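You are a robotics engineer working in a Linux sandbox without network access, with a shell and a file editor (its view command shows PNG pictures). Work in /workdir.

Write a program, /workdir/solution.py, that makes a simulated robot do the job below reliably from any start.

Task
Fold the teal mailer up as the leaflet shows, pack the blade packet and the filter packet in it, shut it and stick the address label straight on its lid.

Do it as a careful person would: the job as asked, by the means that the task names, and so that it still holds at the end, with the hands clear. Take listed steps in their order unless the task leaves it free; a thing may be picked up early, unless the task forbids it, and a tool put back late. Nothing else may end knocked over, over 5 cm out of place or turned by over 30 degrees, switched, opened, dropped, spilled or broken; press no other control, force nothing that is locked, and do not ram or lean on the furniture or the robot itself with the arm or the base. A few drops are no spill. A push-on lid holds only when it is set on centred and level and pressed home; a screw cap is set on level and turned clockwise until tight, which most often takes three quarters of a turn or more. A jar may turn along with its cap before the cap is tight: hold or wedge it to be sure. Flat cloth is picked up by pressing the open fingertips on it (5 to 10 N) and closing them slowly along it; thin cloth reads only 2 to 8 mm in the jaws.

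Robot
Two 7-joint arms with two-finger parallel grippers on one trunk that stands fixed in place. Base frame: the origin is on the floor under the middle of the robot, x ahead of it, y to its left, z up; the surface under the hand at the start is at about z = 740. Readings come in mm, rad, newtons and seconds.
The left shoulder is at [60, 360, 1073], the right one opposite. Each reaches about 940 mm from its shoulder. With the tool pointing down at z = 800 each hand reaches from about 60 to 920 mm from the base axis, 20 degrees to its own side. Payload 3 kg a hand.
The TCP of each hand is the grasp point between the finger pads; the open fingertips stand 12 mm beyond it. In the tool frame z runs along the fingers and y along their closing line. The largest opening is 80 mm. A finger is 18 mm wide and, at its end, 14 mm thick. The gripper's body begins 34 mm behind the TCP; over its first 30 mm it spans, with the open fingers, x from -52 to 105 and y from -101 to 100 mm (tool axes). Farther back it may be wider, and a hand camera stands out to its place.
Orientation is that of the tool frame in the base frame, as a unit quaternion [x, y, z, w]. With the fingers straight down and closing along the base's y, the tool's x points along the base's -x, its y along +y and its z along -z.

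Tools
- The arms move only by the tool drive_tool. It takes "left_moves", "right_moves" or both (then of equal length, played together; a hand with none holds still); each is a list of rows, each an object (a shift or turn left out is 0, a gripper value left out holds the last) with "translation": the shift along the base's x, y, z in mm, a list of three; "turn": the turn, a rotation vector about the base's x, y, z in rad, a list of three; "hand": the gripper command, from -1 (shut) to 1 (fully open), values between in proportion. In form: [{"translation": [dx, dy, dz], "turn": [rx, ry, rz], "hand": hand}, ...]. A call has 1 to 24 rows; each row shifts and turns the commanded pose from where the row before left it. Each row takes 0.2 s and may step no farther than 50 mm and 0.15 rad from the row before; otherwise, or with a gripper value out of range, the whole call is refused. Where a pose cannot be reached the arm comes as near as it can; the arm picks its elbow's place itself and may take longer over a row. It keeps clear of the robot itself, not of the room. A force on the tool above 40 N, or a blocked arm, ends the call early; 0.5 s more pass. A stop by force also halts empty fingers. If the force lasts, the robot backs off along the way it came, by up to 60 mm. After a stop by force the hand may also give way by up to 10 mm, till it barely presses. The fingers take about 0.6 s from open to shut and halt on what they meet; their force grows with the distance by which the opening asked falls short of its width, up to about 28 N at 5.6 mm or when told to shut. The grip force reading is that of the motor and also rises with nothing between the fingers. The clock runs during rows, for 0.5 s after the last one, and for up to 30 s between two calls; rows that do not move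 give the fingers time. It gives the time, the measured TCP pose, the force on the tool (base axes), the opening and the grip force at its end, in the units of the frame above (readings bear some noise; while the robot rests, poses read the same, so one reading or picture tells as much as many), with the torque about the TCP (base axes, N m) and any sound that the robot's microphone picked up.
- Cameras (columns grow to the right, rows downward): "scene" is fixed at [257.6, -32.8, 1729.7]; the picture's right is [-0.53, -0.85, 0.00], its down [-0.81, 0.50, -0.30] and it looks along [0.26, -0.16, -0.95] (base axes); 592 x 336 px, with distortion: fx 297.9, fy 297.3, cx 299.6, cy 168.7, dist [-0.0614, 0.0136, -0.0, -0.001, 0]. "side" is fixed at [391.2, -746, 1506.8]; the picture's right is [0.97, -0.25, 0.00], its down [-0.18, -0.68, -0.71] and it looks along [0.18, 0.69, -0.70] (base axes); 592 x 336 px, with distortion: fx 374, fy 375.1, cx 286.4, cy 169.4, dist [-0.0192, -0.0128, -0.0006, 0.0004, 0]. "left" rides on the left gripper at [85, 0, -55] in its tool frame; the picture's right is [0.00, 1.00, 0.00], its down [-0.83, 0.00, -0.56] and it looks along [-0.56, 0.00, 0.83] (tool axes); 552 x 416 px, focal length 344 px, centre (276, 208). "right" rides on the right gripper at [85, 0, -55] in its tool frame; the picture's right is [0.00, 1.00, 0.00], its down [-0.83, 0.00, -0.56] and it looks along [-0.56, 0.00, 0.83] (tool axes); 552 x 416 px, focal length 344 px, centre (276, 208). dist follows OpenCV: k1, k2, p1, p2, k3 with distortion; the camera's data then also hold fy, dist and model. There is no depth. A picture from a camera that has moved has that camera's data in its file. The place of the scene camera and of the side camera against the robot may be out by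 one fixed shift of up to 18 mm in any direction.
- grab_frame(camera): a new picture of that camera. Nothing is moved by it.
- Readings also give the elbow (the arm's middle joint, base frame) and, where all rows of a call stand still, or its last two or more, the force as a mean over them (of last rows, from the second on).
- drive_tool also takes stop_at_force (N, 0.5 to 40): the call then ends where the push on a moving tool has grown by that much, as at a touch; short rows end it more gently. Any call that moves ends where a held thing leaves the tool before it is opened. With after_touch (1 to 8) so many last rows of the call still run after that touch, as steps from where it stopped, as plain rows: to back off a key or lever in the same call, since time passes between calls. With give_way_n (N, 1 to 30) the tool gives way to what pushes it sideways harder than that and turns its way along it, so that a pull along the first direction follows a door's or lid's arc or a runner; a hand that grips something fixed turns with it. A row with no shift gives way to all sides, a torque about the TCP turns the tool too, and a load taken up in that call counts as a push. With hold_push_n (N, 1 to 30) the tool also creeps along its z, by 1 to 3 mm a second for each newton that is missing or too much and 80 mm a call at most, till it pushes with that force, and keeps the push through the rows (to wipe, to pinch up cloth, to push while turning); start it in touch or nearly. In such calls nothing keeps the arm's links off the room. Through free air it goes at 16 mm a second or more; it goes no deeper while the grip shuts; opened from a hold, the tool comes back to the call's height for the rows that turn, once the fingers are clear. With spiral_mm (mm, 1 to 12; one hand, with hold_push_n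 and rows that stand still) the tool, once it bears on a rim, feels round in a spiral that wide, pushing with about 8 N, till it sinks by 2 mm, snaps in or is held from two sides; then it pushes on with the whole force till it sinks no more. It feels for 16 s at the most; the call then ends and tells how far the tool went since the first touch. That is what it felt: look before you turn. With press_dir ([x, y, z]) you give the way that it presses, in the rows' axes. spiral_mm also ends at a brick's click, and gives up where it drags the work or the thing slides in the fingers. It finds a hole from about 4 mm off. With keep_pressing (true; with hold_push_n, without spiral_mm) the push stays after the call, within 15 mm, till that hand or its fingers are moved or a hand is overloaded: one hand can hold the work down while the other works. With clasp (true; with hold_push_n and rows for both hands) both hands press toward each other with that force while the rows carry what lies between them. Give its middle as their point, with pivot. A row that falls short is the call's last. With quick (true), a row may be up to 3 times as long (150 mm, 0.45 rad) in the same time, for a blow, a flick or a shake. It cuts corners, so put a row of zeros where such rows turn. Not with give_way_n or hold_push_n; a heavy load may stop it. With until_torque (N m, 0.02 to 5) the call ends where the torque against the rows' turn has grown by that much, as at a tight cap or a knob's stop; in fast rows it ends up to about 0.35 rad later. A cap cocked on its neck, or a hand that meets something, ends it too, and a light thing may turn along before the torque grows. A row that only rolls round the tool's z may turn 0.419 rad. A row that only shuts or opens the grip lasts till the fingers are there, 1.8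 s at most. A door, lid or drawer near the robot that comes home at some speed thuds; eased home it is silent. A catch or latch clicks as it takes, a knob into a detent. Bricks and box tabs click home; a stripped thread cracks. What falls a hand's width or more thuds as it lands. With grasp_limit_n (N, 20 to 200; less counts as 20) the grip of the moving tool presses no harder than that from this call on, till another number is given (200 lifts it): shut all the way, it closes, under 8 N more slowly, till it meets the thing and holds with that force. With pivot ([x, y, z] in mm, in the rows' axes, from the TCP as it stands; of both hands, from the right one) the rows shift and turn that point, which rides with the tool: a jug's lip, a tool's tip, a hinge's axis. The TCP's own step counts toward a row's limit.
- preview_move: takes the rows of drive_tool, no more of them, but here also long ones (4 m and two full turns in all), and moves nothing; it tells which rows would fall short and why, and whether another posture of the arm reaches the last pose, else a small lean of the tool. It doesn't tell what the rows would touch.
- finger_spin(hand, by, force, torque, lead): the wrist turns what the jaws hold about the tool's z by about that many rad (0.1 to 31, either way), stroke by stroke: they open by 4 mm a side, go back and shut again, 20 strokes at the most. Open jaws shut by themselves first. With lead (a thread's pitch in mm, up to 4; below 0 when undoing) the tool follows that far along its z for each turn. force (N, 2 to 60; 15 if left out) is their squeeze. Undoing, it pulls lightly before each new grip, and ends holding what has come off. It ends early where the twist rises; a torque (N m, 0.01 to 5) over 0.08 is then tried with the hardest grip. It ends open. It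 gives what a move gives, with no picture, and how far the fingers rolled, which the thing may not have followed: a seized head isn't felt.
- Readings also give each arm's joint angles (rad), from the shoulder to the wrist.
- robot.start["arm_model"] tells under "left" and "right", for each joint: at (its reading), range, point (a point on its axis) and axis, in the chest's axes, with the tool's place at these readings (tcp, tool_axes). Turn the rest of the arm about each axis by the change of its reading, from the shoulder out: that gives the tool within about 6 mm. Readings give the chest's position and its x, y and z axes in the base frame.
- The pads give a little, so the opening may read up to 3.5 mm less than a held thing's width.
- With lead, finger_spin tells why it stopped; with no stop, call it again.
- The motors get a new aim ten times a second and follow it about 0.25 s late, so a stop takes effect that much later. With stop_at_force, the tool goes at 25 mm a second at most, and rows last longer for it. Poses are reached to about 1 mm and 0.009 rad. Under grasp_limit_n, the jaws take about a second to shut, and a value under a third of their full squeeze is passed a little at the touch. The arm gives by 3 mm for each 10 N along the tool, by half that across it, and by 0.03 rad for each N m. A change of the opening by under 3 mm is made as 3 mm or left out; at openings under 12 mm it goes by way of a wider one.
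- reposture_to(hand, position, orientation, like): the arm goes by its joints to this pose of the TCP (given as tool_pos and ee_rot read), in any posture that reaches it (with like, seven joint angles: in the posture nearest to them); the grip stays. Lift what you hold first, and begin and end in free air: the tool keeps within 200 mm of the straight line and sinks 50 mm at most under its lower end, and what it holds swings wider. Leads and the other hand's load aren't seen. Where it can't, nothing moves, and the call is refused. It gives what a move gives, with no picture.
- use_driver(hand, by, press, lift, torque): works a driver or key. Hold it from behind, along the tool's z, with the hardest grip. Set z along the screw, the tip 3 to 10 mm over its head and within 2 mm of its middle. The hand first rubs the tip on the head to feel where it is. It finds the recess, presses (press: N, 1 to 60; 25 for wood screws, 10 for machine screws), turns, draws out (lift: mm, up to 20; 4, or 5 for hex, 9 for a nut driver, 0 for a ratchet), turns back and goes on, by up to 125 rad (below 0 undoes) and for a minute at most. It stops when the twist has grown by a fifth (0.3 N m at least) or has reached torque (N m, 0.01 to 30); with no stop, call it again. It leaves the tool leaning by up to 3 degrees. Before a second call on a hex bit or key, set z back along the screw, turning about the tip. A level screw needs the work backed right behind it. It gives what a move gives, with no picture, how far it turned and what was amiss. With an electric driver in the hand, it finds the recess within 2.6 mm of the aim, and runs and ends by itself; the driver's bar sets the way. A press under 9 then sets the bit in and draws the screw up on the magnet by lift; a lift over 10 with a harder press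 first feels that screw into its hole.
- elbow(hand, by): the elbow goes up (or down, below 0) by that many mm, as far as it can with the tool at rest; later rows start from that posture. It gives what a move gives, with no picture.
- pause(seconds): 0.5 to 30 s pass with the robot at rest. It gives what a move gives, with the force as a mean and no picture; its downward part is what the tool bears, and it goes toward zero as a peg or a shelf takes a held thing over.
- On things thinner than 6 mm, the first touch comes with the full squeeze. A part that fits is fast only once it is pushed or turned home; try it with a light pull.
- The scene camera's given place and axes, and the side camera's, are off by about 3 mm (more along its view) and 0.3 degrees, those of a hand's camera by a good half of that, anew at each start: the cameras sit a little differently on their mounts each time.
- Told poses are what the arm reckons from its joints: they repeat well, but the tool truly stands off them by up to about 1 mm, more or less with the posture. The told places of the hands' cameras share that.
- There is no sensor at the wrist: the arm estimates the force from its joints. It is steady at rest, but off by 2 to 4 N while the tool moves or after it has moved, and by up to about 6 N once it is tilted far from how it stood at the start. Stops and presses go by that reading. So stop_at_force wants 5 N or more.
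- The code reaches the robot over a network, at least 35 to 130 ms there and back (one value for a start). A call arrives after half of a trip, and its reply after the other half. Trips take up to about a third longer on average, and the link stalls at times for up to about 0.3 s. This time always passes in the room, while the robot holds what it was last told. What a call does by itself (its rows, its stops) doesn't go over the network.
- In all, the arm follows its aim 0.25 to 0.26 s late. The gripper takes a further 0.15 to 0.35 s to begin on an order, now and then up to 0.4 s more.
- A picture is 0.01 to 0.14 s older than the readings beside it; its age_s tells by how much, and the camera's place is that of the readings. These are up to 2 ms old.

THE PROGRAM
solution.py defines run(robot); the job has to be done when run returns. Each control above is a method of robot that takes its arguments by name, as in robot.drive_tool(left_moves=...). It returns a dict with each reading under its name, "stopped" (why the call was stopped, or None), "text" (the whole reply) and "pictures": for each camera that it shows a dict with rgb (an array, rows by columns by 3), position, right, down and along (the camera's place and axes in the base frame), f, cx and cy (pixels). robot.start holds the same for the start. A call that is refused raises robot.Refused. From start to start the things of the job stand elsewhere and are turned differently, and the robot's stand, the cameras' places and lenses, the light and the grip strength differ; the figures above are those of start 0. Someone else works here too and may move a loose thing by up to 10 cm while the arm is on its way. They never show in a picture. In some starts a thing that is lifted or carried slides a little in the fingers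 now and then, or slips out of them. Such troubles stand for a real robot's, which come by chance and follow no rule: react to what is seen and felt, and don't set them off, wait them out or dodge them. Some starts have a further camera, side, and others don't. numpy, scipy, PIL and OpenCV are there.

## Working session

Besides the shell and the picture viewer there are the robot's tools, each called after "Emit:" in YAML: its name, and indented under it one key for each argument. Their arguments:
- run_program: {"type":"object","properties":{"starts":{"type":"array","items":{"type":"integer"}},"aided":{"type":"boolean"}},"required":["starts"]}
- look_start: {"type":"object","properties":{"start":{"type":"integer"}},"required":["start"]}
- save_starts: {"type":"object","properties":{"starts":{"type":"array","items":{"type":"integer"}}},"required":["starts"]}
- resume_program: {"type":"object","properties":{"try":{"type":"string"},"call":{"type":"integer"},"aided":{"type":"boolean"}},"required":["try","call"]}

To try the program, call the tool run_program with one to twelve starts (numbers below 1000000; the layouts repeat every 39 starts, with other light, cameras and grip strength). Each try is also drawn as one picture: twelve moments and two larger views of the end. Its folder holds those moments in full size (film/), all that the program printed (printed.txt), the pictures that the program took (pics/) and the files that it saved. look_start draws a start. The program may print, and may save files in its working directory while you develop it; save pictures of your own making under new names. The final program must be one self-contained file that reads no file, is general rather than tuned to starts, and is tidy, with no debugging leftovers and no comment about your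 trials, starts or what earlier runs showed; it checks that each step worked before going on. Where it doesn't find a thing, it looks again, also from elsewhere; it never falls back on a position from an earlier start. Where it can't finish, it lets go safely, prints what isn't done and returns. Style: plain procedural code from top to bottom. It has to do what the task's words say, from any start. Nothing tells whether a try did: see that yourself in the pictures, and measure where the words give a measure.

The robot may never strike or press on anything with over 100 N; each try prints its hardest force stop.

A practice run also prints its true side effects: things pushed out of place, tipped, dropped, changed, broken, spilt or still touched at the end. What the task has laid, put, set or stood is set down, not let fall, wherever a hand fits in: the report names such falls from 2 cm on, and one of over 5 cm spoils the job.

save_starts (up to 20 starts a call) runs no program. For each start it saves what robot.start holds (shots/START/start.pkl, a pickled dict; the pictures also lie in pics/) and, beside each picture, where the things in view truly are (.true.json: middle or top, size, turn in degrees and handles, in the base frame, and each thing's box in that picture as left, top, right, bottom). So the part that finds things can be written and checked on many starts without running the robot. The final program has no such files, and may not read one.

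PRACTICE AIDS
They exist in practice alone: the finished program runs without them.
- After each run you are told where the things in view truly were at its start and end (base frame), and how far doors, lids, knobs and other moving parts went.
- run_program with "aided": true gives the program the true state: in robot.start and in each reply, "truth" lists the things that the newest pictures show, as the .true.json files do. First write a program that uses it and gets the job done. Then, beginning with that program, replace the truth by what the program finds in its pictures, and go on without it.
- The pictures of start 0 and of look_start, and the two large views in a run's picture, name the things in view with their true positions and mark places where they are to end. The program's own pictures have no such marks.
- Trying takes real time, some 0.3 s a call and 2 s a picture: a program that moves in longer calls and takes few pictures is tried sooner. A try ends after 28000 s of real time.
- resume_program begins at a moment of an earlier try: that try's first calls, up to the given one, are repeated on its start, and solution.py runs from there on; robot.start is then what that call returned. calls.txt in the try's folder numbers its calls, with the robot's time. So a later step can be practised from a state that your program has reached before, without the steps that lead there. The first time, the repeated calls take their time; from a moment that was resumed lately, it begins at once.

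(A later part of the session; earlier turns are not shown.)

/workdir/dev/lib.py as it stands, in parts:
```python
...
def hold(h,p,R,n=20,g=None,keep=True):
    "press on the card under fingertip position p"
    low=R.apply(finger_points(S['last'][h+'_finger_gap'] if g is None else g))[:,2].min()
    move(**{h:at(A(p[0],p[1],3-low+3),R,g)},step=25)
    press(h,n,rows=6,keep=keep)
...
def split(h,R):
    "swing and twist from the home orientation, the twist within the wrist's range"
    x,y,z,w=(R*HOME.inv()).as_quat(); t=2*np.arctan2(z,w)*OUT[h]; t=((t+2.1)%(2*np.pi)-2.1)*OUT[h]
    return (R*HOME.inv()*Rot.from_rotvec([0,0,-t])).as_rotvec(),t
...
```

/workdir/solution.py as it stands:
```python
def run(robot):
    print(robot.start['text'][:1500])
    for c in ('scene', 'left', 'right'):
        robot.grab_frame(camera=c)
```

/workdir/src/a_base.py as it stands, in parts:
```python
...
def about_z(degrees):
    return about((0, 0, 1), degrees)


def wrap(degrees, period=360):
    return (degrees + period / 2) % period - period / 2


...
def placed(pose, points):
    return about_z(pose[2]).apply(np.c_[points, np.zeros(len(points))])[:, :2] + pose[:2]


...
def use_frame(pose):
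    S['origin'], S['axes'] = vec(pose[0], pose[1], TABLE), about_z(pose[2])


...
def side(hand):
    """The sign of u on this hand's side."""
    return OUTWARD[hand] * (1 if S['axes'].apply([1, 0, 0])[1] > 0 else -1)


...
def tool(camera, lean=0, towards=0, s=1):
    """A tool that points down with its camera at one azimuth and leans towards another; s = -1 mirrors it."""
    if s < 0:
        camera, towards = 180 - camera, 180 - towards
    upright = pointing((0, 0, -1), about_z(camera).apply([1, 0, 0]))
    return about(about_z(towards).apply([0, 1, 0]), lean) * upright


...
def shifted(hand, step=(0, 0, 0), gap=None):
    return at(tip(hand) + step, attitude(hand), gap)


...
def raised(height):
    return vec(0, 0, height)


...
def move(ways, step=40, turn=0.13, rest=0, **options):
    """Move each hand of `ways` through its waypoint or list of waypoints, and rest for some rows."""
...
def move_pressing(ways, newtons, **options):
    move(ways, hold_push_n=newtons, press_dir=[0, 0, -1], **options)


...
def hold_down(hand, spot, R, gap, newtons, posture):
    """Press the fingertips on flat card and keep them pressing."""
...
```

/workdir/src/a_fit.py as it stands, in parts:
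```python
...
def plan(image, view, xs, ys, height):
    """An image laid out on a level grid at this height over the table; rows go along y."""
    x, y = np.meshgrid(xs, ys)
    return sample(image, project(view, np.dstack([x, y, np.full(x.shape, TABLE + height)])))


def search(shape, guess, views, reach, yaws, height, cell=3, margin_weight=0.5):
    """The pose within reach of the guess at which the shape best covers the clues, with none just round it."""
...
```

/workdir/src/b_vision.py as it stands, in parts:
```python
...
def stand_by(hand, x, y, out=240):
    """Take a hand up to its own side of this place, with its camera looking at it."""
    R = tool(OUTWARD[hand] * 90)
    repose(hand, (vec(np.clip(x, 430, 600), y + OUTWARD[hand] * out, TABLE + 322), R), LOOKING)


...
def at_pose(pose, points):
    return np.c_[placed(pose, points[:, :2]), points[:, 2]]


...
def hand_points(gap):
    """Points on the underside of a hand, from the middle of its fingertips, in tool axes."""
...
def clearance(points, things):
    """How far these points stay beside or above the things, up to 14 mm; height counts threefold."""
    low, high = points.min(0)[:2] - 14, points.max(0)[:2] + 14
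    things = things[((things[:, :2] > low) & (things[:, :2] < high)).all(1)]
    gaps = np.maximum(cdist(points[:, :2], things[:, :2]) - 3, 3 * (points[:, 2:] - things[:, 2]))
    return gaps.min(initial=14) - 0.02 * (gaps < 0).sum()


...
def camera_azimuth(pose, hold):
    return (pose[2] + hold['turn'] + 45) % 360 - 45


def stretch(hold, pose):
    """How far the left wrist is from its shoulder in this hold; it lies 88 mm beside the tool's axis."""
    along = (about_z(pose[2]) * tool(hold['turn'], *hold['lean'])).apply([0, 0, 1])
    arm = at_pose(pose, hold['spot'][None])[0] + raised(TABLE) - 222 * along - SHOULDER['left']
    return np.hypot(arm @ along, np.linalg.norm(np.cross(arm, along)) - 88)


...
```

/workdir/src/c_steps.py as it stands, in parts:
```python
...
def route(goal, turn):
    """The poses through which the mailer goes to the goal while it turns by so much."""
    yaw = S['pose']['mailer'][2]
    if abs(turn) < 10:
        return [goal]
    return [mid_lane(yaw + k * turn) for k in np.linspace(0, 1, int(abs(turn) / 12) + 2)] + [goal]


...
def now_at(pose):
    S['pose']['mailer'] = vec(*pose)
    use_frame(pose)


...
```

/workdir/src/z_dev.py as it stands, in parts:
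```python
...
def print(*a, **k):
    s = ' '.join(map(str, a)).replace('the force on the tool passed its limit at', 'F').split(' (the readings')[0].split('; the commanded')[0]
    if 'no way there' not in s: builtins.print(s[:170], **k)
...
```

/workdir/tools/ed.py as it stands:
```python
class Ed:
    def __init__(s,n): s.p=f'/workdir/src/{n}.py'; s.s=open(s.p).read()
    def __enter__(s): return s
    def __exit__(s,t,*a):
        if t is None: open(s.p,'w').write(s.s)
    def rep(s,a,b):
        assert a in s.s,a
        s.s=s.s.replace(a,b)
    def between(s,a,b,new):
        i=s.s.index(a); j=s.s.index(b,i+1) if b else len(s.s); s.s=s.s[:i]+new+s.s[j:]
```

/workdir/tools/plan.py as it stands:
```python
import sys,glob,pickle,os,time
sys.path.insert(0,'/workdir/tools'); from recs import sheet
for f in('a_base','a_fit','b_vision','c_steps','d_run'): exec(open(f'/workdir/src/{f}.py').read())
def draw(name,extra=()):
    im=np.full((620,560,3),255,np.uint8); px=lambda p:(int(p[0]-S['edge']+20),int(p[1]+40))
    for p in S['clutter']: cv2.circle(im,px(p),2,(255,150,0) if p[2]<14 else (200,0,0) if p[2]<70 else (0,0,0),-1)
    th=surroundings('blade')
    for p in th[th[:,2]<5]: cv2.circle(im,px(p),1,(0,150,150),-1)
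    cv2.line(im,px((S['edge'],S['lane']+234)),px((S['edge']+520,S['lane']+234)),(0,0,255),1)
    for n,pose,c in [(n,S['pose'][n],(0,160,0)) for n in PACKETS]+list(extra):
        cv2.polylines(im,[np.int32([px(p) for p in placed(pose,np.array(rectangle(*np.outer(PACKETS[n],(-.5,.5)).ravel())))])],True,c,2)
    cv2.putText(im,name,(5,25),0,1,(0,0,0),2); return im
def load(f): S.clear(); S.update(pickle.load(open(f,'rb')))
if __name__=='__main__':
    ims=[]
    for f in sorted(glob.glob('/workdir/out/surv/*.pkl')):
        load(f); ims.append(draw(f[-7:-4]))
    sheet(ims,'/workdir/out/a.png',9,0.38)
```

Emit:
resume_program:
  try: "082_start820"
  call: 113
  aided: true

```text
start 820: the program ran to its end; ended at 193 s after 3 calls; force stops 1, the hardest at 40 N; side effects: spares box is still touched; spares box front is still touched; picture: runs/085_start820/film.png
truly, at the start (base frame, mm): teal mailer middle [495.0, -83.0, 741.0], turned -85.0 degrees; blade packet middle [776.0, 234.0, 748.0], turned 45.0 degrees; teal mailer inside top [499.0, -83.0, 743.0], turned -85.0 degrees; filter packet middle [784.0, 70.0, 748.0], turned -18.0 degrees; address label middle [674.0, -301.0, 815.0], turned -92.0 degrees; teal mailer right inner wall middle [513.0, -264.0, 741.0], turned to 0.0 degrees (shut 90.0, open 0.0); teal mailer right wall top middle [509.0, -232.0, 741.0], turned to 0.0 degrees (shut 90.0, open 0.0); teal mailer right outer wall middle [506.0, -200.0, 741.0], turned to -0.0 degrees (shut 90.0, open 0.0); label feeder middle [720.0, -303.0, 777.0], turned -92.0 degrees; teal mailer right front ear middle [424.0, -199.0, 741.0], turned to -0.0 degrees (shut 90.0, open 0.0); teal mailer right back ear middle [587.0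, -184.0, 741.0], turned to 0.0 degrees (shut 90.0, open 0.0); teal mailer left back ear middle [566.0, 33.0, 741.0], turned to 0.0 degrees (shut 90.0, open 0.0); teal mailer left inner wall middle [478.0, 98.0, 741.0], turned to 0.0 degrees (shut 90.0, open 0.0); teal mailer left lid wing middle [650.0, 30.0, 741.0], turned to 0.0 degrees (shut 90.0, open 0.0); teal mailer left wall top middle [481.0, 66.0, 741.0], turned to 0.0 degrees (shut 90.0, open 0.0); teal mailer left outer wall middle [484.0, 34.0, 741.0], turned to -0.0 degrees (shut 90.0, open 0.0)
truly, at the end (base frame, mm): teal mailer middle [519.0, 11.0, 742.0], turned -90.0 degrees; blade packet middle [493.0, 273.0, 748.0], turned 0.0 degrees; teal mailer inside top [523.0, 11.0, 744.0], turned -90.0 degrees; filter packet middle [636.0, 277.0, 748.0], turned 0.0 degrees; address label middle [674.0, -301.0, 815.0], turned -92.0 degrees; teal mailer front wall middle [459.0, 11.0, 771.0], turned to 77.1 degrees (shut 90.0, open 0.0); teal mailer back wall middle [603.0, 11.0, 741.0], turned to 0.8 degrees (shut 90.0, open 0.0); teal mailer right front ear middle [459.0, -98.0, 770.0], turned to 0.1 degrees (shut 90.0, open 0.0); teal mailer left outer wall middle [520.0, 128.0, 742.0], turned to 0.3 degrees (shut 90.0, open 0.0); teal mailer left back ear middle [601.0, 119.0, 742.0], turned to 0.2 degrees (shut 90.0, open 0.0); teal mailer left front ear middle [460.0, 120.0, 770.0], turned to 0.0 degrees (shut 90.0, open 0.0); teal mailer right outer wall middle [519.0, -107.0, 742.0], turned to 0.2 degrees (shut 90.0, open 0.0); teal mailer right back ear middle [601.0, -98.0, 742.0], turned to 0.2 degrees (shut 90.0, open 0.0); teal mailer left wall top middle [520.0, 161.0, 743.0], turned to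 0.0 degrees (shut 90.0, open 0.0); teal mailer lid middle [684.0, 10.0, 742.0], turned to 0.1 degrees (shut 90.0, open 0.0); teal mailer right wall top middle [519.0, -139.0, 742.0], turned to 0.0 degrees (shut 90.0, open 0.0)
truly, parts that move: teal mailer right inner wall turns from 90 (shut) to 0 (open) degrees: 0 at the start, 0 to 0 on the way, 0 at the end; teal mailer right wall top turns from 90 (shut) to 0 (open) degrees: 0 at the start, 0 to 0 on the way, 0 at the end; teal mailer right outer wall turns from 90 (shut) to 0 (open) degrees: -0 at the start, -0 to 0.7 on the way, 0.2 at the end; teal mailer right front ear turns from 90 (shut) to 0 (open) degrees: -0 at the start, -0 to 0.1 on the way, 0.1 at the end; teal mailer right back ear turns from 90 (shut) to 0 (open) degrees: 0 at the start, 0 to 0.2 on the way, 0.2 at the end; teal mailer left back ear turns from 90 (shut) to 0 (open) degrees: 0 at the start, 0 to 0.2 on the way, 0.2 at the end; teal mailer left inner wall turns from 90 (shut) to 0 (open) degrees: 0 at the start, 0 to 0 on the way, 0 at the end; teal mailer left lid wing turns from 90 (shut) to 0 (open) degrees: 0 at the start, 0 to 0 on the way, 0 at the end
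time: 192.4
left_tool_pos: [541.2, 23.3, 758.4]
left_ee_rot: [0.006, 0.934, 0.002, -0.358]
left_ft_force: [2.2, 0.7, -1.3]
left_ft_torque: [-0.1, 0.34, 0.1]
left_finger_gap: 79.7
left_finger_force: 0.0
left_joint angles: [0.047, 1.105, 0.62, 1.388, -0.195, 1.436, 0.635]
left_elbow: [369.9, 297.0, 1154.9]
right_tool_pos: [438.1, -18.1, 796.8]
right_ee_rot: [0.927, -0.012, 0.375, 0.001]
right_ft_force: [0.7, 0.1, -3.3]
right_ft_torque: [0.0, -0.26, 0.08]
right_finger_gap: 0.0
right_finger_force: 27.2
right_joint angles: [0.988, 0.424, -0.182, 2.354, -1.909, 0.511, -0.459]
right_elbow: [185.0, -198.1, 1327.9]
right joints allow a turn about the tool's z of: [2.618, -4.538]
chest position: [0.1, 0.1, 1073.1]
chest axes: [[1.0, 0.0, -0.0002], [0.0, 1.0, 0.0], [0.0002, 0.0, 1.0]]
stops so far: 1, the hardest at 40 N
stopped in row 9 (left hand): the force on the tool passed its limit at 40 N (the readings are from after the stop); the commanded pose is now the measured one
```

```bash
cd /workdir; python - <<'EOF'
import glob,re,numpy as np
rows=[]
for f in sorted(glob.glob('runs/0[5-8]*/log.txt')):
    L=[l for l in open(f) if re.search(r'hold_down/press|fold_at_edge/sweep|fold_at_edge/dwell|ensure/fold_at_edge|run/fold_at_edge|fold_mailer/fold_at_edge',l)]
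    cur=[]
    for l in L:
        Fs=[np.array(list(map(float,m.split()))) for m in re.findall(r'F\(([-0-9 ]+)\)',l)]
        if not Fs: continue
        F=max(Fs,key=lambda F:F[2])
        if 'hold_down/press' in l:
            if len(cur)>3: rows.append((f[5:17],cur))
            cur=[]
        cur.append(F)
    if len(cur)>3: rows.append((f[5:17],cur))
print(len(rows))
for n,c in rows[-24:]: print(n,' '.join('(%d %d %d)'%tuple(F) for F in c[:7]), 'max %.0f'%max(np.linalg.norm(F) for F in c))
print(np.round(np.percentile([max(np.linalg.norm(F) for F in c) for n,c in rows],[10,50,90,100])))
EOF
grep -n "hold_down(\|press(" src/c_steps.py; grep -l "force on the tool" runs/07[6-9]*/printed.txt runs/08[0-2]*/printed.txt
```

```text
105
073_start221 (5 -6 24) (5 -6 24) (5 -5 24) (3 -4 23) (4 -4 26) (3 -3 23) (3 -3 23) max 27
073_start221 (-6 7 24) (-6 7 24) (-3 4 23) (-3 4 23) (-3 3 23) (-4 4 24) (-2 1 2) max 26
073_start222 (4 -7 23) (4 -7 24) (4 -4 25) (2 -5 25) (1 -4 24) (1 -3 24) (1 -4 24) max 26
073_start222 (-5 5 24) (-5 5 24) (-3 2 22) (-2 1 24) (-2 0 24) (-2 0 24) (-1 -1 0) max 25
073_start223 (-3 -8 23) (-4 -9 26) (-4 -6 25) (-1 -3 23) (-1 -3 24) (-1 -2 24) (-1 -3 25) max 28
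073_start223 (5 10 26) (5 9 24) (4 5 22) (2 6 24) (2 5 24) (2 5 24) (0 2 0) max 28
073_start225 (5 6 27) (5 5 24) (4 4 23) (4 3 23) (3 3 23) (3 3 23) (2 -2 -1) max 28
073_start225 (-5 -7 24) (-5 -4 24) (-4 -3 25) (-4 -3 24) (-4 -2 24) (-4 -1 23) (-4 -1 24) max 25
073_start226 (6 -10 23) (5 -10 23) (4 -5 25) (2 -4 25) (2 -3 24) (2 -2 24) (2 -2 24) max 26
073_start226 (-6 9 24) (-5 9 24) (-4 4 23) (-4 4 23) (-3 3 23) (-3 4 23) (-1 1 -2) max 26
073_start227 (-5 -5 23) (-4 -5 23) (-4 -3 25) (-2 -2 24) (-2 -1 23) (-2 0 23) (-2 -1 24) max 25
073_start227 (5 5 23) (5 6 24) (3 2 24) (3 2 24) (3 2 24) (3 2 24) (1 -1 1) max 25
073_start228 (-6 -5 24) (-6 -5 24) (-3 -3 24) (-3 -1 23) (-1 1 24) (-1 1 24) (-1 0 25) max 25
073_start228 (5 9 23) (5 9 24) (3 5 24) (3 4 24) (3 4 24) (3 4 24) (2 1 -1) max 26
073_start229 (5 -8 24) (5 -8 23) (4 -5 24) (2 -2 23) (3 -3 25) (2 -1 23) (2 -2 23) max 26
073_start229 (-5 8 24) (-5 8 24) (-4 6 25) (-4 5 25) (-3 5 24) (-3 5 25) (-2 2 -2) max 26
073_start231 (3 -7 23) (3 -7 23) (2 -3 25) (2 -2 23) (-2 -7 23) (2 -1 23) (2 -1 23) max 25
073_start231 (-4 7 24) (-4 7 24) (-2 5 24) (-2 5 24) (-2 4 24) (-2 5 24) (0 1 2) max 25
073_start232 (7 -6 24) (6 -6 24) (7 -5 25) (6 -5 24) (6 -3 23) (5 -2 23) (5 -3 24) max 26
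073_start232 (-8 8 24) (-7 9 24) (-6 6 24) (-5 6 24) (-5 5 24) (-5 5 24) (1 0 1) max 27
073_start233 (3 -6 24) (2 -6 24) (1 -3 24) (1 -3 24) (1 -2 24) (1 -2 24) (1 -2 24) max 25
073_start233 (-3 7 27) (-2 6 24) (0 3 23) (-1 3 24) (-1 3 24) (-1 3 24) (0 0 3) max 28
077_start789 (7 -6 24) (6 -6 24) (4 -2 25) (5 -3 24) (5 -2 24) (2 0 23) (2 -1 23) max 26
077_start789 (-6 5 24) (-5 5 24) (-5 2 22) (-5 2 23) (-5 2 23) (-5 2 23) (-1 1 3) max 25
[25. 26. 27. 29.]
190:    hold_down(holder, (12 * side(holder), hold), tool(90 * e, 42, -90 * e), 80, 24, HOLDING_FAR)
221:    press(holder, 14, keep=True)
238:    hold_down('right', (6 * side('right'), -27), tool(-90, 18, -175), 0, 25, HOLDING_BASE)
310:    press(holder, 10, keep=True)
347:    press(holder, 8, keep=True)
404:    press(holder, 8 if first else 10, keep=True)
482:    press('left', 6, 6)
584:    press('left', 14, 6, keep=True)
633:    press('right', 12, 8)
711:    press('left', 10, 6, keep=True)
736:            press('left', 8, 5)
runs/076_start787/printed.txt
runs/077_start789/printed.txt
runs/082_start816/printed.txt
runs/082_start820/printed.txt
```

```bash
cd /workdir; cat runs/076_start787/printed.txt | cut -c1-200 | grep -v reposture; grep -h "has been moved" runs/*/printed.txt | wc -l; grep -l "has been moved" runs/*/printed.txt | tr '\n' ' '; cat > /tmp/t.py <<'EOF'
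import sys; sys.path.insert(0,'/workdir/tools')
exec(open('/workdir/tools/plan.py').read().split("if __name__")[0])
def cs(pose):
    N=sorted(placed(pose,[(132,125),(-132,125)]),key=lambda p:-p[1])
    return max(np.hypot(740+222-1073, np.linalg.norm(p-SHOULDER[h][:2])-88) for h,p in zip(HANDS,N))
for f in sorted(glob.glob('/workdir/out/surv/*.pkl')):
    load(f); m=S['pose']['mailer']; end=S['edge']-min(26,S['edge']-STAND-82)
    goal=vec(end+110.3,S['lane'],-90) if wrap(m[2])<0 else vec(end+267.7,S['lane'],90)
    r=route(goal+(18,0,0),wrap(goal[2]-m[2]))
    if max(cs(m),max(map(cs,r)))>620: print(f[-7:-4],int(S['edge']),np.round(m),int(S['lane']),'start %.0f'%cs(m),[int(cs(p)) for p in r])
EOF
python /tmp/t.py
```

```text
Trouble with making room by the blade packet: stopped in row 4 (left hand): the force on the tool passed its limit at 40 N (the readings are from after the stop); the commanded pose is now the measure
The mailer is folded, packed, shut and labelled.
0
783 414 [ 592. -120.  -88.] -56 start 658 [570]
784 365 [ 489. -152.  -99.] -60 start 623 [529]
792 462 [604. -32. -87.] -26 start 630 [602]
793 466 [591. -22. -69.] -60 start 664 [649, 616, 624, 617]
794 363 [ 527.  -49. -119.] -46 start 653 [623, 592, 559, 527, 521]
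795 464 [ 626.   97. -114.] 0 start 679 [675, 638, 600, 594]
797 466 [600.  -5. -71.] 25 start 673 [672, 641, 611, 604]
798 465 [614. -48. -81.] -10 start 648 [598]
799 463 [586.   2. -52.] -40 start 702 [703, 675, 646, 616, 614, 607]
800 363 [ 538.    7. -118.] -60 start 635 [626, 596, 564, 534, 528]
802 415 [594. -57. -65.] 38 start 663 [652, 625, 597, 570, 563]
807 417 [ 532. -114. -117.] -31 start 687 [659, 629, 599, 569, 563]
808 465 [603. -68. -54.] 24 start 689 [725, 697, 669, 639, 610, 603]
811 464 [ 594. -123.  -90.] -49 start 667 [611]
813 465 [568. 105. -92.] 121 start 630 [644]
814 414 [578. -26. -59.] -46 start 671 [634, 603, 571, 572, 565]
```

```bash
cd /workdir; cat > /tmp/e4.py <<'EOF'
from ed import Ed
with Ed('b_vision') as e:
    e.rep('''def stretch(hold, pose):
    """How far the left wrist is from its shoulder in this hold; it lies 88 mm beside the tool's axis."""
    along = (about_z(pose[2]) * tool(hold['turn'], *hold['lean'])).apply([0, 0, 1])
    arm = at_pose(pose, hold['spot'][None])[0] + raised(TABLE) - 222 * along - SHOULDER['left']
    return np.hypot(arm @ along, np.linalg.norm(np.cross(arm, along)) - 88)
''', '''def stretch(hand, pose, spot, R):
    """How far a wrist is from its shoulder with the fingertips at a spot of a thing; it lies beside the tool's axis."""
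    along = (about_z(pose[2]) * R).apply([0, 0, 1])
    arm = at_pose(pose, spot[None])[0] + raised(TABLE) - 222 * along - SHOULDER[hand]
    return np.hypot(arm @ along, np.linalg.norm(np.cross(arm, along)) - 88)
''')
    e.rep('''    if not 20 < camera_azimuth(pose, hold) < 250 or stretch(hold, pose) > 705:
        return -99
    hand = tool(hold['turn'], *hold['lean']).apply(hand_points(hold['gap'])) + hold['spot']
    return clearance(at_pose(pose, hand), things)
''', '''    R = tool(hold['turn'], *hold['lean'])
    if not 20 < camera_azimuth(pose, hold) < 250 or stretch('left', pose, hold['spot'], R) > 705:
        return -99
    return clearance(at_pose(pose, R.apply(hand_points(hold['gap'])) + hold['spot']), things)
''')
with Ed('c_steps') as e:
    e.rep('''def skim(hands):''', '''def caging_stretch(pose):
    return max(stretch(hand, pose, vec(side(hand) * 132, 125, 0), tool(0)) for hand in HANDS)


def near_enough(pose):
    """This pose of the flat blank, or one as much nearer to the robot as the caging hands need."""
    while caging_stretch(pose) > 670 and pose[0] > S['edge'] + 40:
        pose = pose - (5, 0, 0)
    return pose


def draw_nearer():
    """Draw a flat blank that lies too far off for caging towards the robot, with open fingertips on its base."""
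    x, y, yaw = S['pose']['mailer']
    use_frame((x, y, 0))
    stand_by('right', x, y, 380)
    hold_down('left', (0, 0), tool(90), 80, 8, LOOKING)
    move_pressing({'left': shifted('left', (-40, 0, 0))}, 8, step=6)
    move({'left': shifted('left', raised(100))})
    now_at((x - 40, y, yaw))


def skim(hands):''')
    e.rep('''    poses = route(goal + (18, 0, 0), wrap(goal[2] - S['pose']['mailer'][2])) + [goal - (slack, 0, 0)]
''', '''    poses = route(goal + (18, 0, 0), wrap(goal[2] - S['pose']['mailer'][2]))
    poses = [near_enough(pose) for pose in poses] + [goal - (slack, 0, 0)]
''')
    e.rep('''        if handle is None:
            push_flat''', '''        if handle is None and caging_stretch(S['pose']['mailer']) > 693:
            draw_nearer()
        elif handle is None:
            push_flat''')
EOF
PYTHONPATH=tools python /tmp/e4.py; cat > /tmp/stop.py <<'EOF'

_arrive = arrive
def arrive(hand, p, R, gap, posture, out=60):
    if posture is UNDER_EDGE: raise SystemExit
    return _arrive(hand, p, R, gap, posture, out)
_run2 = run
def run(robot):
    try: _run2(robot)
    except SystemExit: print('test end')
EOF
tools/mkdev /tmp/stop.py; tail -1 runs/082_start847/calls.txt
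```

```text
1974 solution.py
152 232.6 s grab_frame
```

Emit:
resume_program:
  try: "082_start847"
  call: 57
  aided: true

```text
start 847: the program ran to its end; ended at 220 s after 77 calls; force stops 0; side effects: none; picture: runs/086_start847/film.png
truly, at the start (base frame, mm): teal mailer middle [602.0, -66.0, 741.0], turned -54.0 degrees; blade packet middle [546.0, 209.0, 748.0], turned 49.0 degrees; teal mailer inside top [605.0, -64.0, 743.0], turned -54.0 degrees; filter packet middle [796.0, 308.0, 748.0], turned -163.0 degrees; address label middle [559.0, -330.0, 815.0], turned -114.0 degrees; teal mailer left inner wall middle [495.0, 80.0, 741.0], turned to 0.0 degrees (shut 90.0, open 0.0); teal mailer front wall middle [535.0, -115.0, 741.0], turned to 0.0 degrees (shut 90.0, open 0.0); teal mailer left wall top middle [514.0, 55.0, 741.0], turned to -0.0 degrees (shut 90.0, open 0.0); teal mailer right front ear middle [600.0, -202.0, 741.0], turned to -0.0 degrees (shut 90.0, open 0.0); teal mailer left back ear middle [604.0, 70.0, 741.0], turned to 0.0 degrees (shut 90.0, open 0.0); teal mailer left outer wall middle [533.0, 29.0, 741.0], turned to -0.0 degrees (shut 90.0, open 0.0); label feeder middle [600.0, -348.0, 777.0], turned -114.0 degrees; teal mailer right outer wall middle [671.0, -161.0, 741.0], turned to -0.0 degrees (shut 90.0, open 0.0); teal mailer left front ear middle [472.0, -27.0, 741.0], turned to -0.0 degrees (shut 90.0, open 0.0); teal mailer left lid wing middle [677.0, 110.0, 741.0], turned to 0.0 degrees (shut 90.0, open 0.0); teal mailer right wall top middle [690.0, -187.0, 741.0], turned to 0.0 degrees (shut 90.0, open 0.0)
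truly, at the end (base frame, mm): teal mailer middle [551.0, 24.0, 742.0], turned -91.0 degrees; blade packet middle [543.0, 287.0, 748.0], turned -180.0 degrees; teal mailer inside top [555.0, 24.0, 743.0], turned -91.0 degrees; filter packet middle [796.0, 308.0, 748.0], turned -163.0 degrees; address label middle [559.0, -330.0, 815.0], turned -114.0 degrees; label feeder middle [600.0, -348.0, 777.0], turned -114.0 degrees; teal mailer left inner wall middle [555.0, 206.0, 742.0], turned to 0.0 degrees (shut 90.0, open 0.0); teal mailer right inner wall middle [548.0, -158.0, 742.0], turned to -0.0 degrees (shut 90.0, open 0.0); teal mailer left wall top middle [554.0, 174.0, 742.0], turned to 0.0 degrees (shut 90.0, open 0.0); teal mailer right wall top middle [549.0, -126.0, 742.0], turned to 0.0 degrees (shut 90.0, open 0.0); teal mailer right outer wall middle [549.0, -93.0, 742.0], turned to 0.0 degrees (shut 90.0, open 0.0); teal mailer left outer wall middle [554.0, 141.0, 742.0], turned to 0.0 degrees (shut 90.0, open 0.0); teal mailer right back ear middle [631.0, -86.0, 742.0], turned to -0.0 degrees (shut 90.0, open 0.0); red charging lead middle [603.0, 405.0, 743.0]; teal mailer left back ear middle [635.0, 131.0, 742.0], turned to 0.0 degrees (shut 90.0, open 0.0); yellow charging plug middle [724.0, 381.0, 746.0], turned -90.0 degrees
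truly, parts that move: teal mailer left inner wall turns from 90 (shut) to 0 (open) degrees: 0 at the start, 0 to 0 on the way, 0 at the end; teal mailer front wall turns from 90 (shut) to 0 (open) degrees: 0 at the start, 0 to 0.1 on the way, 0.1 at the end; teal mailer left wall top turns from 90 (shut) to 0 (open) degrees: -0 at the start, -0 to -0 on the way, 0 at the end; teal mailer right front ear turns from 90 (shut) to 0 (open) degrees: -0 at the start, -0 to 0.1 on the way, 0.1 at the end; teal mailer left back ear turns from 90 (shut) to 0 (open) degrees: 0 at the start, 0 to 0.1 on the way, 0 at the end; teal mailer left outer wall turns from 90 (shut) to 0 (open) degrees: -0 at the start, -0 to 0.1 on the way, 0 at the end; teal mailer right outer wall turns from 90 (shut) to 0 (open) degrees: -0 at the start, -0 to 0.1 on the way, 0 at the end; teal mailer left front ear turns from 90 (shut) to 0 (open) degrees: -0 at the start, -0 to 0.1 on the way, 0.1 at the end
11 113s edge 468 [612.  -3. -51.] e(0 -1 -0) mount [-1.   0.8] [0.3 0.4]
63 195s bring_over_e (571 -5 -52) e(3 1 0) m0.52  
test end
```

Emit:
run_program:
  starts: [847,799]
  aided: true

```text
start 847: the program ran to its end; ended at 86 s after 51 calls; force stops 0; side effects: none; picture: runs/087_start847/film.png
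truly, at the start (base frame, mm): teal mailer middle [602.0, -66.0, 741.0], turned -54.0 degrees; blade packet middle [546.0, 209.0, 748.0], turned 49.0 degrees; teal mailer inside top [605.0, -64.0, 743.0], turned -54.0 degrees; filter packet middle [796.0, 308.0, 748.0], turned -163.0 degrees; address label middle [559.0, -330.0, 815.0], turned -114.0 degrees; teal mailer left inner wall middle [495.0, 80.0, 741.0], turned to 0.0 degrees (shut 90.0, open 0.0); teal mailer front wall middle [535.0, -115.0, 741.0], turned to 0.0 degrees (shut 90.0, open 0.0); teal mailer left wall top middle [514.0, 55.0, 741.0], turned to -0.0 degrees (shut 90.0, open 0.0); teal mailer right front ear middle [600.0, -202.0, 741.0], turned to -0.0 degrees (shut 90.0, open 0.0); teal mailer left back ear middle [604.0, 70.0, 741.0], turned to 0.0 degrees (shut 90.0, open 0.0); teal mailer left outer wall middle [533.0, 29.0, 741.0], turned to -0.0 degrees (shut 90.0, open 0.0); label feeder middle [600.0, -348.0, 777.0], turned -114.0 degrees; teal mailer right outer wall middle [671.0, -161.0, 741.0], turned to -0.0 degrees (shut 90.0, open 0.0); teal mailer left front ear middle [472.0, -27.0, 741.0], turned to -0.0 degrees (shut 90.0, open 0.0); teal mailer left lid wing middle [677.0, 110.0, 741.0], turned to 0.0 degrees (shut 90.0, open 0.0); teal mailer right wall top middle [690.0, -187.0, 741.0], turned to 0.0 degrees (shut 90.0, open 0.0)
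truly, at the end (base frame, mm): teal mailer middle [552.0, 25.0, 742.0], turned -91.0 degrees; blade packet middle [542.0, 285.0, 748.0], turned 179.0 degrees; teal mailer inside top [556.0, 25.0, 743.0], turned -91.0 degrees; filter packet middle [796.0, 308.0, 748.0], turned -163.0 degrees; address label middle [559.0, -330.0, 815.0], turned -114.0 degrees; label feeder middle [600.0, -348.0, 777.0], turned -114.0 degrees; teal mailer left inner wall middle [554.0, 207.0, 742.0], turned to -0.0 degrees (shut 90.0, open 0.0); teal mailer right inner wall middle [550.0, -156.0, 742.0], turned to 0.0 degrees (shut 90.0, open 0.0); teal mailer left wall top middle [554.0, 175.0, 742.0], turned to 0.0 degrees (shut 90.0, open 0.0); teal mailer right wall top middle [551.0, -124.0, 742.0], turned to 0.0 degrees (shut 90.0, open 0.0); teal mailer left outer wall middle [553.0, 143.0, 742.0], turned to -0.0 degrees (shut 90.0, open 0.0); teal mailer right outer wall middle [551.0, -92.0, 742.0], turned to 0.0 degrees (shut 90.0, open 0.0); teal mailer right back ear middle [633.0, -84.0, 742.0], turned to 0.0 degrees (shut 90.0, open 0.0); red charging lead middle [603.0, 405.0, 743.0]; teal mailer left back ear middle [635.0, 133.0, 742.0], turned to -0.0 degrees (shut 90.0, open 0.0); yellow charging plug middle [724.0, 381.0, 746.0], turned -90.0 degrees
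truly, parts that move: teal mailer left inner wall turns from 90 (shut) to 0 (open) degrees: 0 at the start, 0 to 0 on the way, -0 at the end; teal mailer front wall turns from 90 (shut) to 0 (open) degrees: 0 at the start, 0 to 0 on the way, 0 at the end; teal mailer left wall top turns from 90 (shut) to 0 (open) degrees: -0 at the start, -0 to -0 on the way, 0 at the end; teal mailer right front ear turns from 90 (shut) to 0 (open) degrees: -0 at the start, -0 to 0.2 on the way, 0.2 at the end; teal mailer left back ear turns from 90 (shut) to 0 (open) degrees: 0 at the start, 0 to 0.1 on the way, -0 at the end; teal mailer left outer wall turns from 90 (shut) to 0 (open) degrees: -0 at the start, -0 to -0 on the way, -0 at the end; teal mailer right outer wall turns from 90 (shut) to 0 (open) degrees: -0 at the start, -0 to 0.1 on the way, 0 at the end; teal mailer left front ear turns from 90 (shut) to 0 (open) degrees: -0 at the start, -0 to -0 on the way, -0 at the end
11 18s edge 468 [602. -67. -54.] e(1 -1 -0) mount [-1.1  0.6] [0.5 0.5]
37 59s bring_over_e (605 -66 -54) e(3 0 0) m0.51  
test end

start 799: the program ran to its end; ended at 85 s after 49 calls; force stops 0; side effects: none; picture: runs/087_start799/film.png
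truly, at the start (base frame, mm): teal mailer middle [587.0, 2.0, 741.0], turned -52.0 degrees; blade packet middle [676.0, 278.0, 748.0], turned 6.0 degrees; teal mailer inside top [590.0, 4.0, 743.0], turned -52.0 degrees; filter packet middle [555.0, 288.0, 748.0], turned -15.0 degrees; address label middle [700.0, -352.0, 815.0], turned -98.0 degrees; teal mailer right front ear middle [590.0, -134.0, 741.0], turned to -0.0 degrees (shut 90.0, open 0.0); teal mailer right inner wall middle [699.0, -141.0, 741.0], turned to 0.0 degrees (shut 90.0, open 0.0); red charging lead middle [603.0, 355.0, 743.0]; teal mailer right wall top middle [679.0, -116.0, 741.0], turned to 0.0 degrees (shut 90.0, open 0.0); teal mailer left lid wing middle [656.0, 181.0, 741.0], turned to 0.0 degrees (shut 90.0, open 0.0); teal mailer left back ear middle [584.0, 137.0, 741.0], turned to 0.0 degrees (shut 90.0, open 0.0); teal mailer right outer wall middle [659.0, -91.0, 741.0], turned to -0.0 degrees (shut 90.0, open 0.0); label feeder middle [745.0, -358.0, 777.0], turned -98.0 degrees; teal mailer left inner wall middle [474.0, 144.0, 741.0], turned to 0.0 degrees (shut 90.0, open 0.0); teal mailer left wall top middle [494.0, 119.0, 741.0], turned to 0.0 degrees (shut 90.0, open 0.0); yellow charging plug middle [724.0, 331.0, 746.0], turned -90.0 degrees
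truly, at the end (base frame, mm): teal mailer middle [547.0, -39.0, 742.0], turned -89.0 degrees; blade packet middle [676.0, 278.0, 748.0], turned 6.0 degrees; teal mailer inside top [551.0, -39.0, 743.0], turned -89.0 degrees; filter packet middle [555.0, 288.0, 748.0], turned -15.0 degrees; address label middle [700.0, -352.0, 815.0], turned -98.0 degrees; teal mailer right inner wall middle [550.0, -221.0, 742.0], turned to 0.0 degrees (shut 90.0, open 0.0); teal mailer left inner wall middle [544.0, 142.0, 742.0], turned to -0.0 degrees (shut 90.0, open 0.0); label feeder middle [745.0, -358.0, 777.0], turned -98.0 degrees; teal mailer right wall top middle [550.0, -189.0, 742.0], turned to 0.0 degrees (shut 90.0, open 0.0); teal mailer left wall top middle [545.0, 110.0, 742.0], turned to -0.0 degrees (shut 90.0, open 0.0); teal mailer left outer wall middle [545.0, 78.0, 742.0], turned to 0.0 degrees (shut 90.0, open 0.0); teal mailer right outer wall middle [549.0, -157.0, 742.0], turned to -0.0 degrees (shut 90.0, open 0.0); teal mailer left back ear middle [627.0, 71.0, 742.0], turned to 0.0 degrees (shut 90.0, open 0.0); teal mailer right back ear middle [631.0, -147.0, 742.0], turned to -0.0 degrees (shut 90.0, open 0.0); red charging lead middle [603.0, 355.0, 743.0]; yellow charging plug middle [724.0, 331.0, 746.0], turned -90.0 degrees
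truly, parts that move: teal mailer right front ear turns from 90 (shut) to 0 (open) degrees: -0 at the start, -0 to 0.1 on the way, 0.1 at the end; teal mailer right inner wall turns from 90 (shut) to 0 (open) degrees: 0 at the start, 0 to 0 on the way, 0 at the end; teal mailer right wall top turns from 90 (shut) to 0 (open) degrees: 0 at the start, 0 to 0 on the way, 0 at the end; teal mailer left lid wing turns from 90 (shut) to 0 (open) degrees: 0 at the start, 0 to 0 on the way, 0 at the end; teal mailer left back ear turns from 90 (shut) to 0 (open) degrees: 0 at the start, 0 to 0 on the way, 0 at the end; teal mailer right outer wall turns from 90 (shut) to 0 (open) degrees: -0 at the start, -0 to -0 on the way, -0 at the end; teal mailer left inner wall turns from 90 (shut) to 0 (open) degrees: 0 at the start, 0 to 0 on the way, -0 at the end; teal mailer left wall top turns from 90 (shut) to 0 (open) degrees: 0 at the start, 0 to 0 on the way, -0 at the end
11 18s edge 463 [586.   3. -52.] e(-1 1 -0) mount [0.8 0.1] [-1.8 -2.5]
test end
```

```bash
cd /workdir; tools/L 086_start847 12 64 170 | grep -v "views_from\|attempt" ; echo; tools/L 087_start799 12 49 170 | grep -v "views_from\|attempt"
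```

```text
19 129s arrive/arrive:342 | l(-0 0 93) F(0 1 -1) g80.0 | box(-1 1) y-51 z2 t0 |  
20 131s draw_nearer/hold_down:367 | l(0 -1 26) F(1 -0 -0) g80.0 | box(-1 1) y-51 z2 t0 |  
21 133s draw_nearer/hold_down:368 | l(0 -1 6) F(1 0 1) g80.0 | box(-1 1) y-51 z2 t0 |  
22 135s hold_down/press:300 | l(1 -1 3) F(-1 0 7) g79.8 | box(-1 1) y-51 z1 t0 |  
23 137s bring/draw_nearer:1088 | l(-38 -1 4) F(3 0 10) g79.8 | box(-14 -0) y-51 z1 t0 |  
24 138s bring/draw_nearer:1089 | l(-40 -0 98) F(0 -1 -1) g80.0 | box(-14 -0) y-51 z2 t0 |  
33 151s arrive/arrive:342 | l(0 0 93) F(-2 1 1) g80.0 | box(-1 1) y-51 z2 t0 |  
34 152s draw_nearer/hold_down:367 | l(0 0 24) F(0 -0 1) g80.0 | box(-1 1) y-51 z2 t0 |  
35 154s draw_nearer/hold_down:368 | l(-0 0 5) F(-0 0 1) g80.0 | box(-1 1) y-51 z2 t0 |  
36 155s hold_down/press:300 | l(1 0 3) F(-2 2 7) g79.8 | box(-0 0) y-51 z1 t0 |  
37 157s bring/draw_nearer:1088 | l(-37 0 3) F(4 2 10) g80.0 | box(-14 -1) y-51 z1 t0 |  
38 159s bring/draw_nearer:1089 | l(-40 -1 98) F(-1 -0 -1) g80.0 | box(-15 -1) y-51 z2 t0 |  
47 173s arrive/arrive:342 | l(-0 -0 93) F(0 0 0) g80.0 | box(-1 1) y-51 z2 t0 |  
48 174s draw_nearer/hold_down:367 | l(0 -0 25) F(-1 -0 0) g80.0 | box(-1 1) y-51 z2 t0 |  
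49 176s draw_nearer/hold_down:368 | l(0 -0 6) F(-0 0 -0) g80.0 | box(-1 1) y-51 z2 t0 |  
50 177s hold_down/press:300 | l(0 -0 4) F(-2 3 8) g80.0 | box(-1 0) y-52 z1 t0 |  
51 179s bring/draw_nearer:1088 | l(-38 -1 3) F(5 2 8) g79.5 | box(-16 -1) y-52 z1 t0 |  
52 180s bring/draw_nearer:1089 | l(-40 -0 99) F(0 0 -1) g80.0 | box(-16 -1) y-52 z2 t0 |  
61 195s bring/push_flat:1131 | l(-132 125 110) F(0 0 0) g0.0 | r(131 125 110) F(0 -1 -1) g0.0 | box(-1 -0) y-52 z2 t0 |  
64 198s bring/push_flat:1133 | l(-131 125 4) F(-1 -1 -0) g0.0 | r(131 124 4) F(1 -2 -1) g0.0 | box(-1 -0) y-52 z2 t0 |  

19 35s arrive/arrive:342 | l(-1 -1 93) F(0 0 0) g79.9 | box(1 -1) y-52 z1 t0 |  
20 36s draw_nearer/hold_down:367 | l(-0 -0 25) F(-0 1 -1) g79.9 | box(1 -1) y-52 z1 t0 |  
21 39s draw_nearer/hold_down:368 | l(-1 -0 5) F(0 0 1) g79.9 | box(1 -1) y-52 z1 t0 |  
22 40s hold_down/press:300 | l(-0 -1 3) F(-3 3 8) g79.9 | box(1 -1) y-52 z1 t0 |  
23 43s bring/draw_nearer:1088 | l(-37 -1 3) F(4 2 7) g79.2 | box(-13 -2) y-52 z1 t0 |  
24 44s bring/draw_nearer:1089 | l(-41 -1 98) F(-1 -0 -1) g79.9 | box(-14 -2) y-52 z2 t0 |  
33 58s bring/push_flat:1131 | l(-131 125 110) F(-0 1 -1) g0.0 | r(132 125 110) F(-1 3 -1) g0.0 | box(1 0) y-52 z2 t0 |  
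36 62s bring/push_flat:1133 | l(-131 125 4) F(-0 1 -0) g0.0 | r(132 125 4) F(0 2 0) g0.0 | box(1 0) y-52 z2 t0 |  
37 64s push_flat/skim:1098 | l(-131 125 1) F(-3 -1 7) g0.0 | r(132 124 0) F(2 -2 5) g0.0 | box(1 0) y-52 z2 t0 |  
38 66s push_flat/skim:1104 | l(-132 125 2) F(-0 0 -1) g0.0 | r(132 124 2) F(-1 1 -0) g0.0 | box(1 0) y-52 z2 t0 |  
39 66s push_flat/skim:1105 | l(-131 125 2) F(-0 0 -1) g0.0 | r(132 124 2) F(-1 1 -0) g0.0 | box(1 0) y-52 z2 t0 |  
40 68s bring/push_flat:1135 | l(-122 122 3) F(-2 0 -1) g0.0 | r(122 122 2) F(-1 2 -0) g0.0 | box(1 0) y-52 z2 t0 |  
41 73s bring/push_flat:1139 | l(-18 143 2) F(-1 1 -1) g0.0 | r(201 36 2) F(1 1 -0) g0.0 | box(39 -21) y-77 z1 t0 |  
42 76s bring/push_flat:1139 | l(-4 125 2) F(-0 1 -0) g0.0 | r(188 -23 2) F(-0 2 0) g0.0 | box(17 -43) y-89 z2 t0 |  
43 77s bring/push_flat:1141 | l(-125 120 102) F(-1 0 -0) g0.0 | r(125 120 102) F(-1 1 -0) g0.0 | box(-1 -0) y-89 z2 t0 |  
```

```bash
cd /workdir; cat > /tmp/e5.py <<'EOF'
from ed import Ed
with Ed('c_steps') as e:
    e.rep('''    """Draw a flat blank that lies too far off for caging towards the robot, with open fingertips on its base."""''',
          '''    """Stroke a flat blank that lies too far off for caging towards the robot; it follows part of the way."""''')
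    e.rep("hold_down('left', (0, 0), tool(90), 80, 8, LOOKING)", "hold_down('left', (35, 0), tool(90), 80, 8, LOOKING)")
    e.rep("shifted('left', (-40, 0, 0))}, 8, step=6)", "shifted('left', (-75, 0, 0))}, 8, step=5)")
    e.rep("now_at((x - 40, y, yaw))", "now_at((x - 30, y, yaw))")
EOF
PYTHONPATH=tools python /tmp/e5.py; tools/mkfinal; cp solution.py out/final_088.py; python -c "
for l in (19,28,13,15,17,3,27,34,30,35,11,2): print(l, 858+l if (858%39==0) else None, end='; ')"
```

```text
unused: ['run'] dups: set()
long: [] lines 1867 triple blanks 0
unbound: set()
19 877; 28 886; 13 871; 15 873; 17 875; 3 861; 27 885; 34 892; 30 888; 35 893; 11 869; 2 860; 
```

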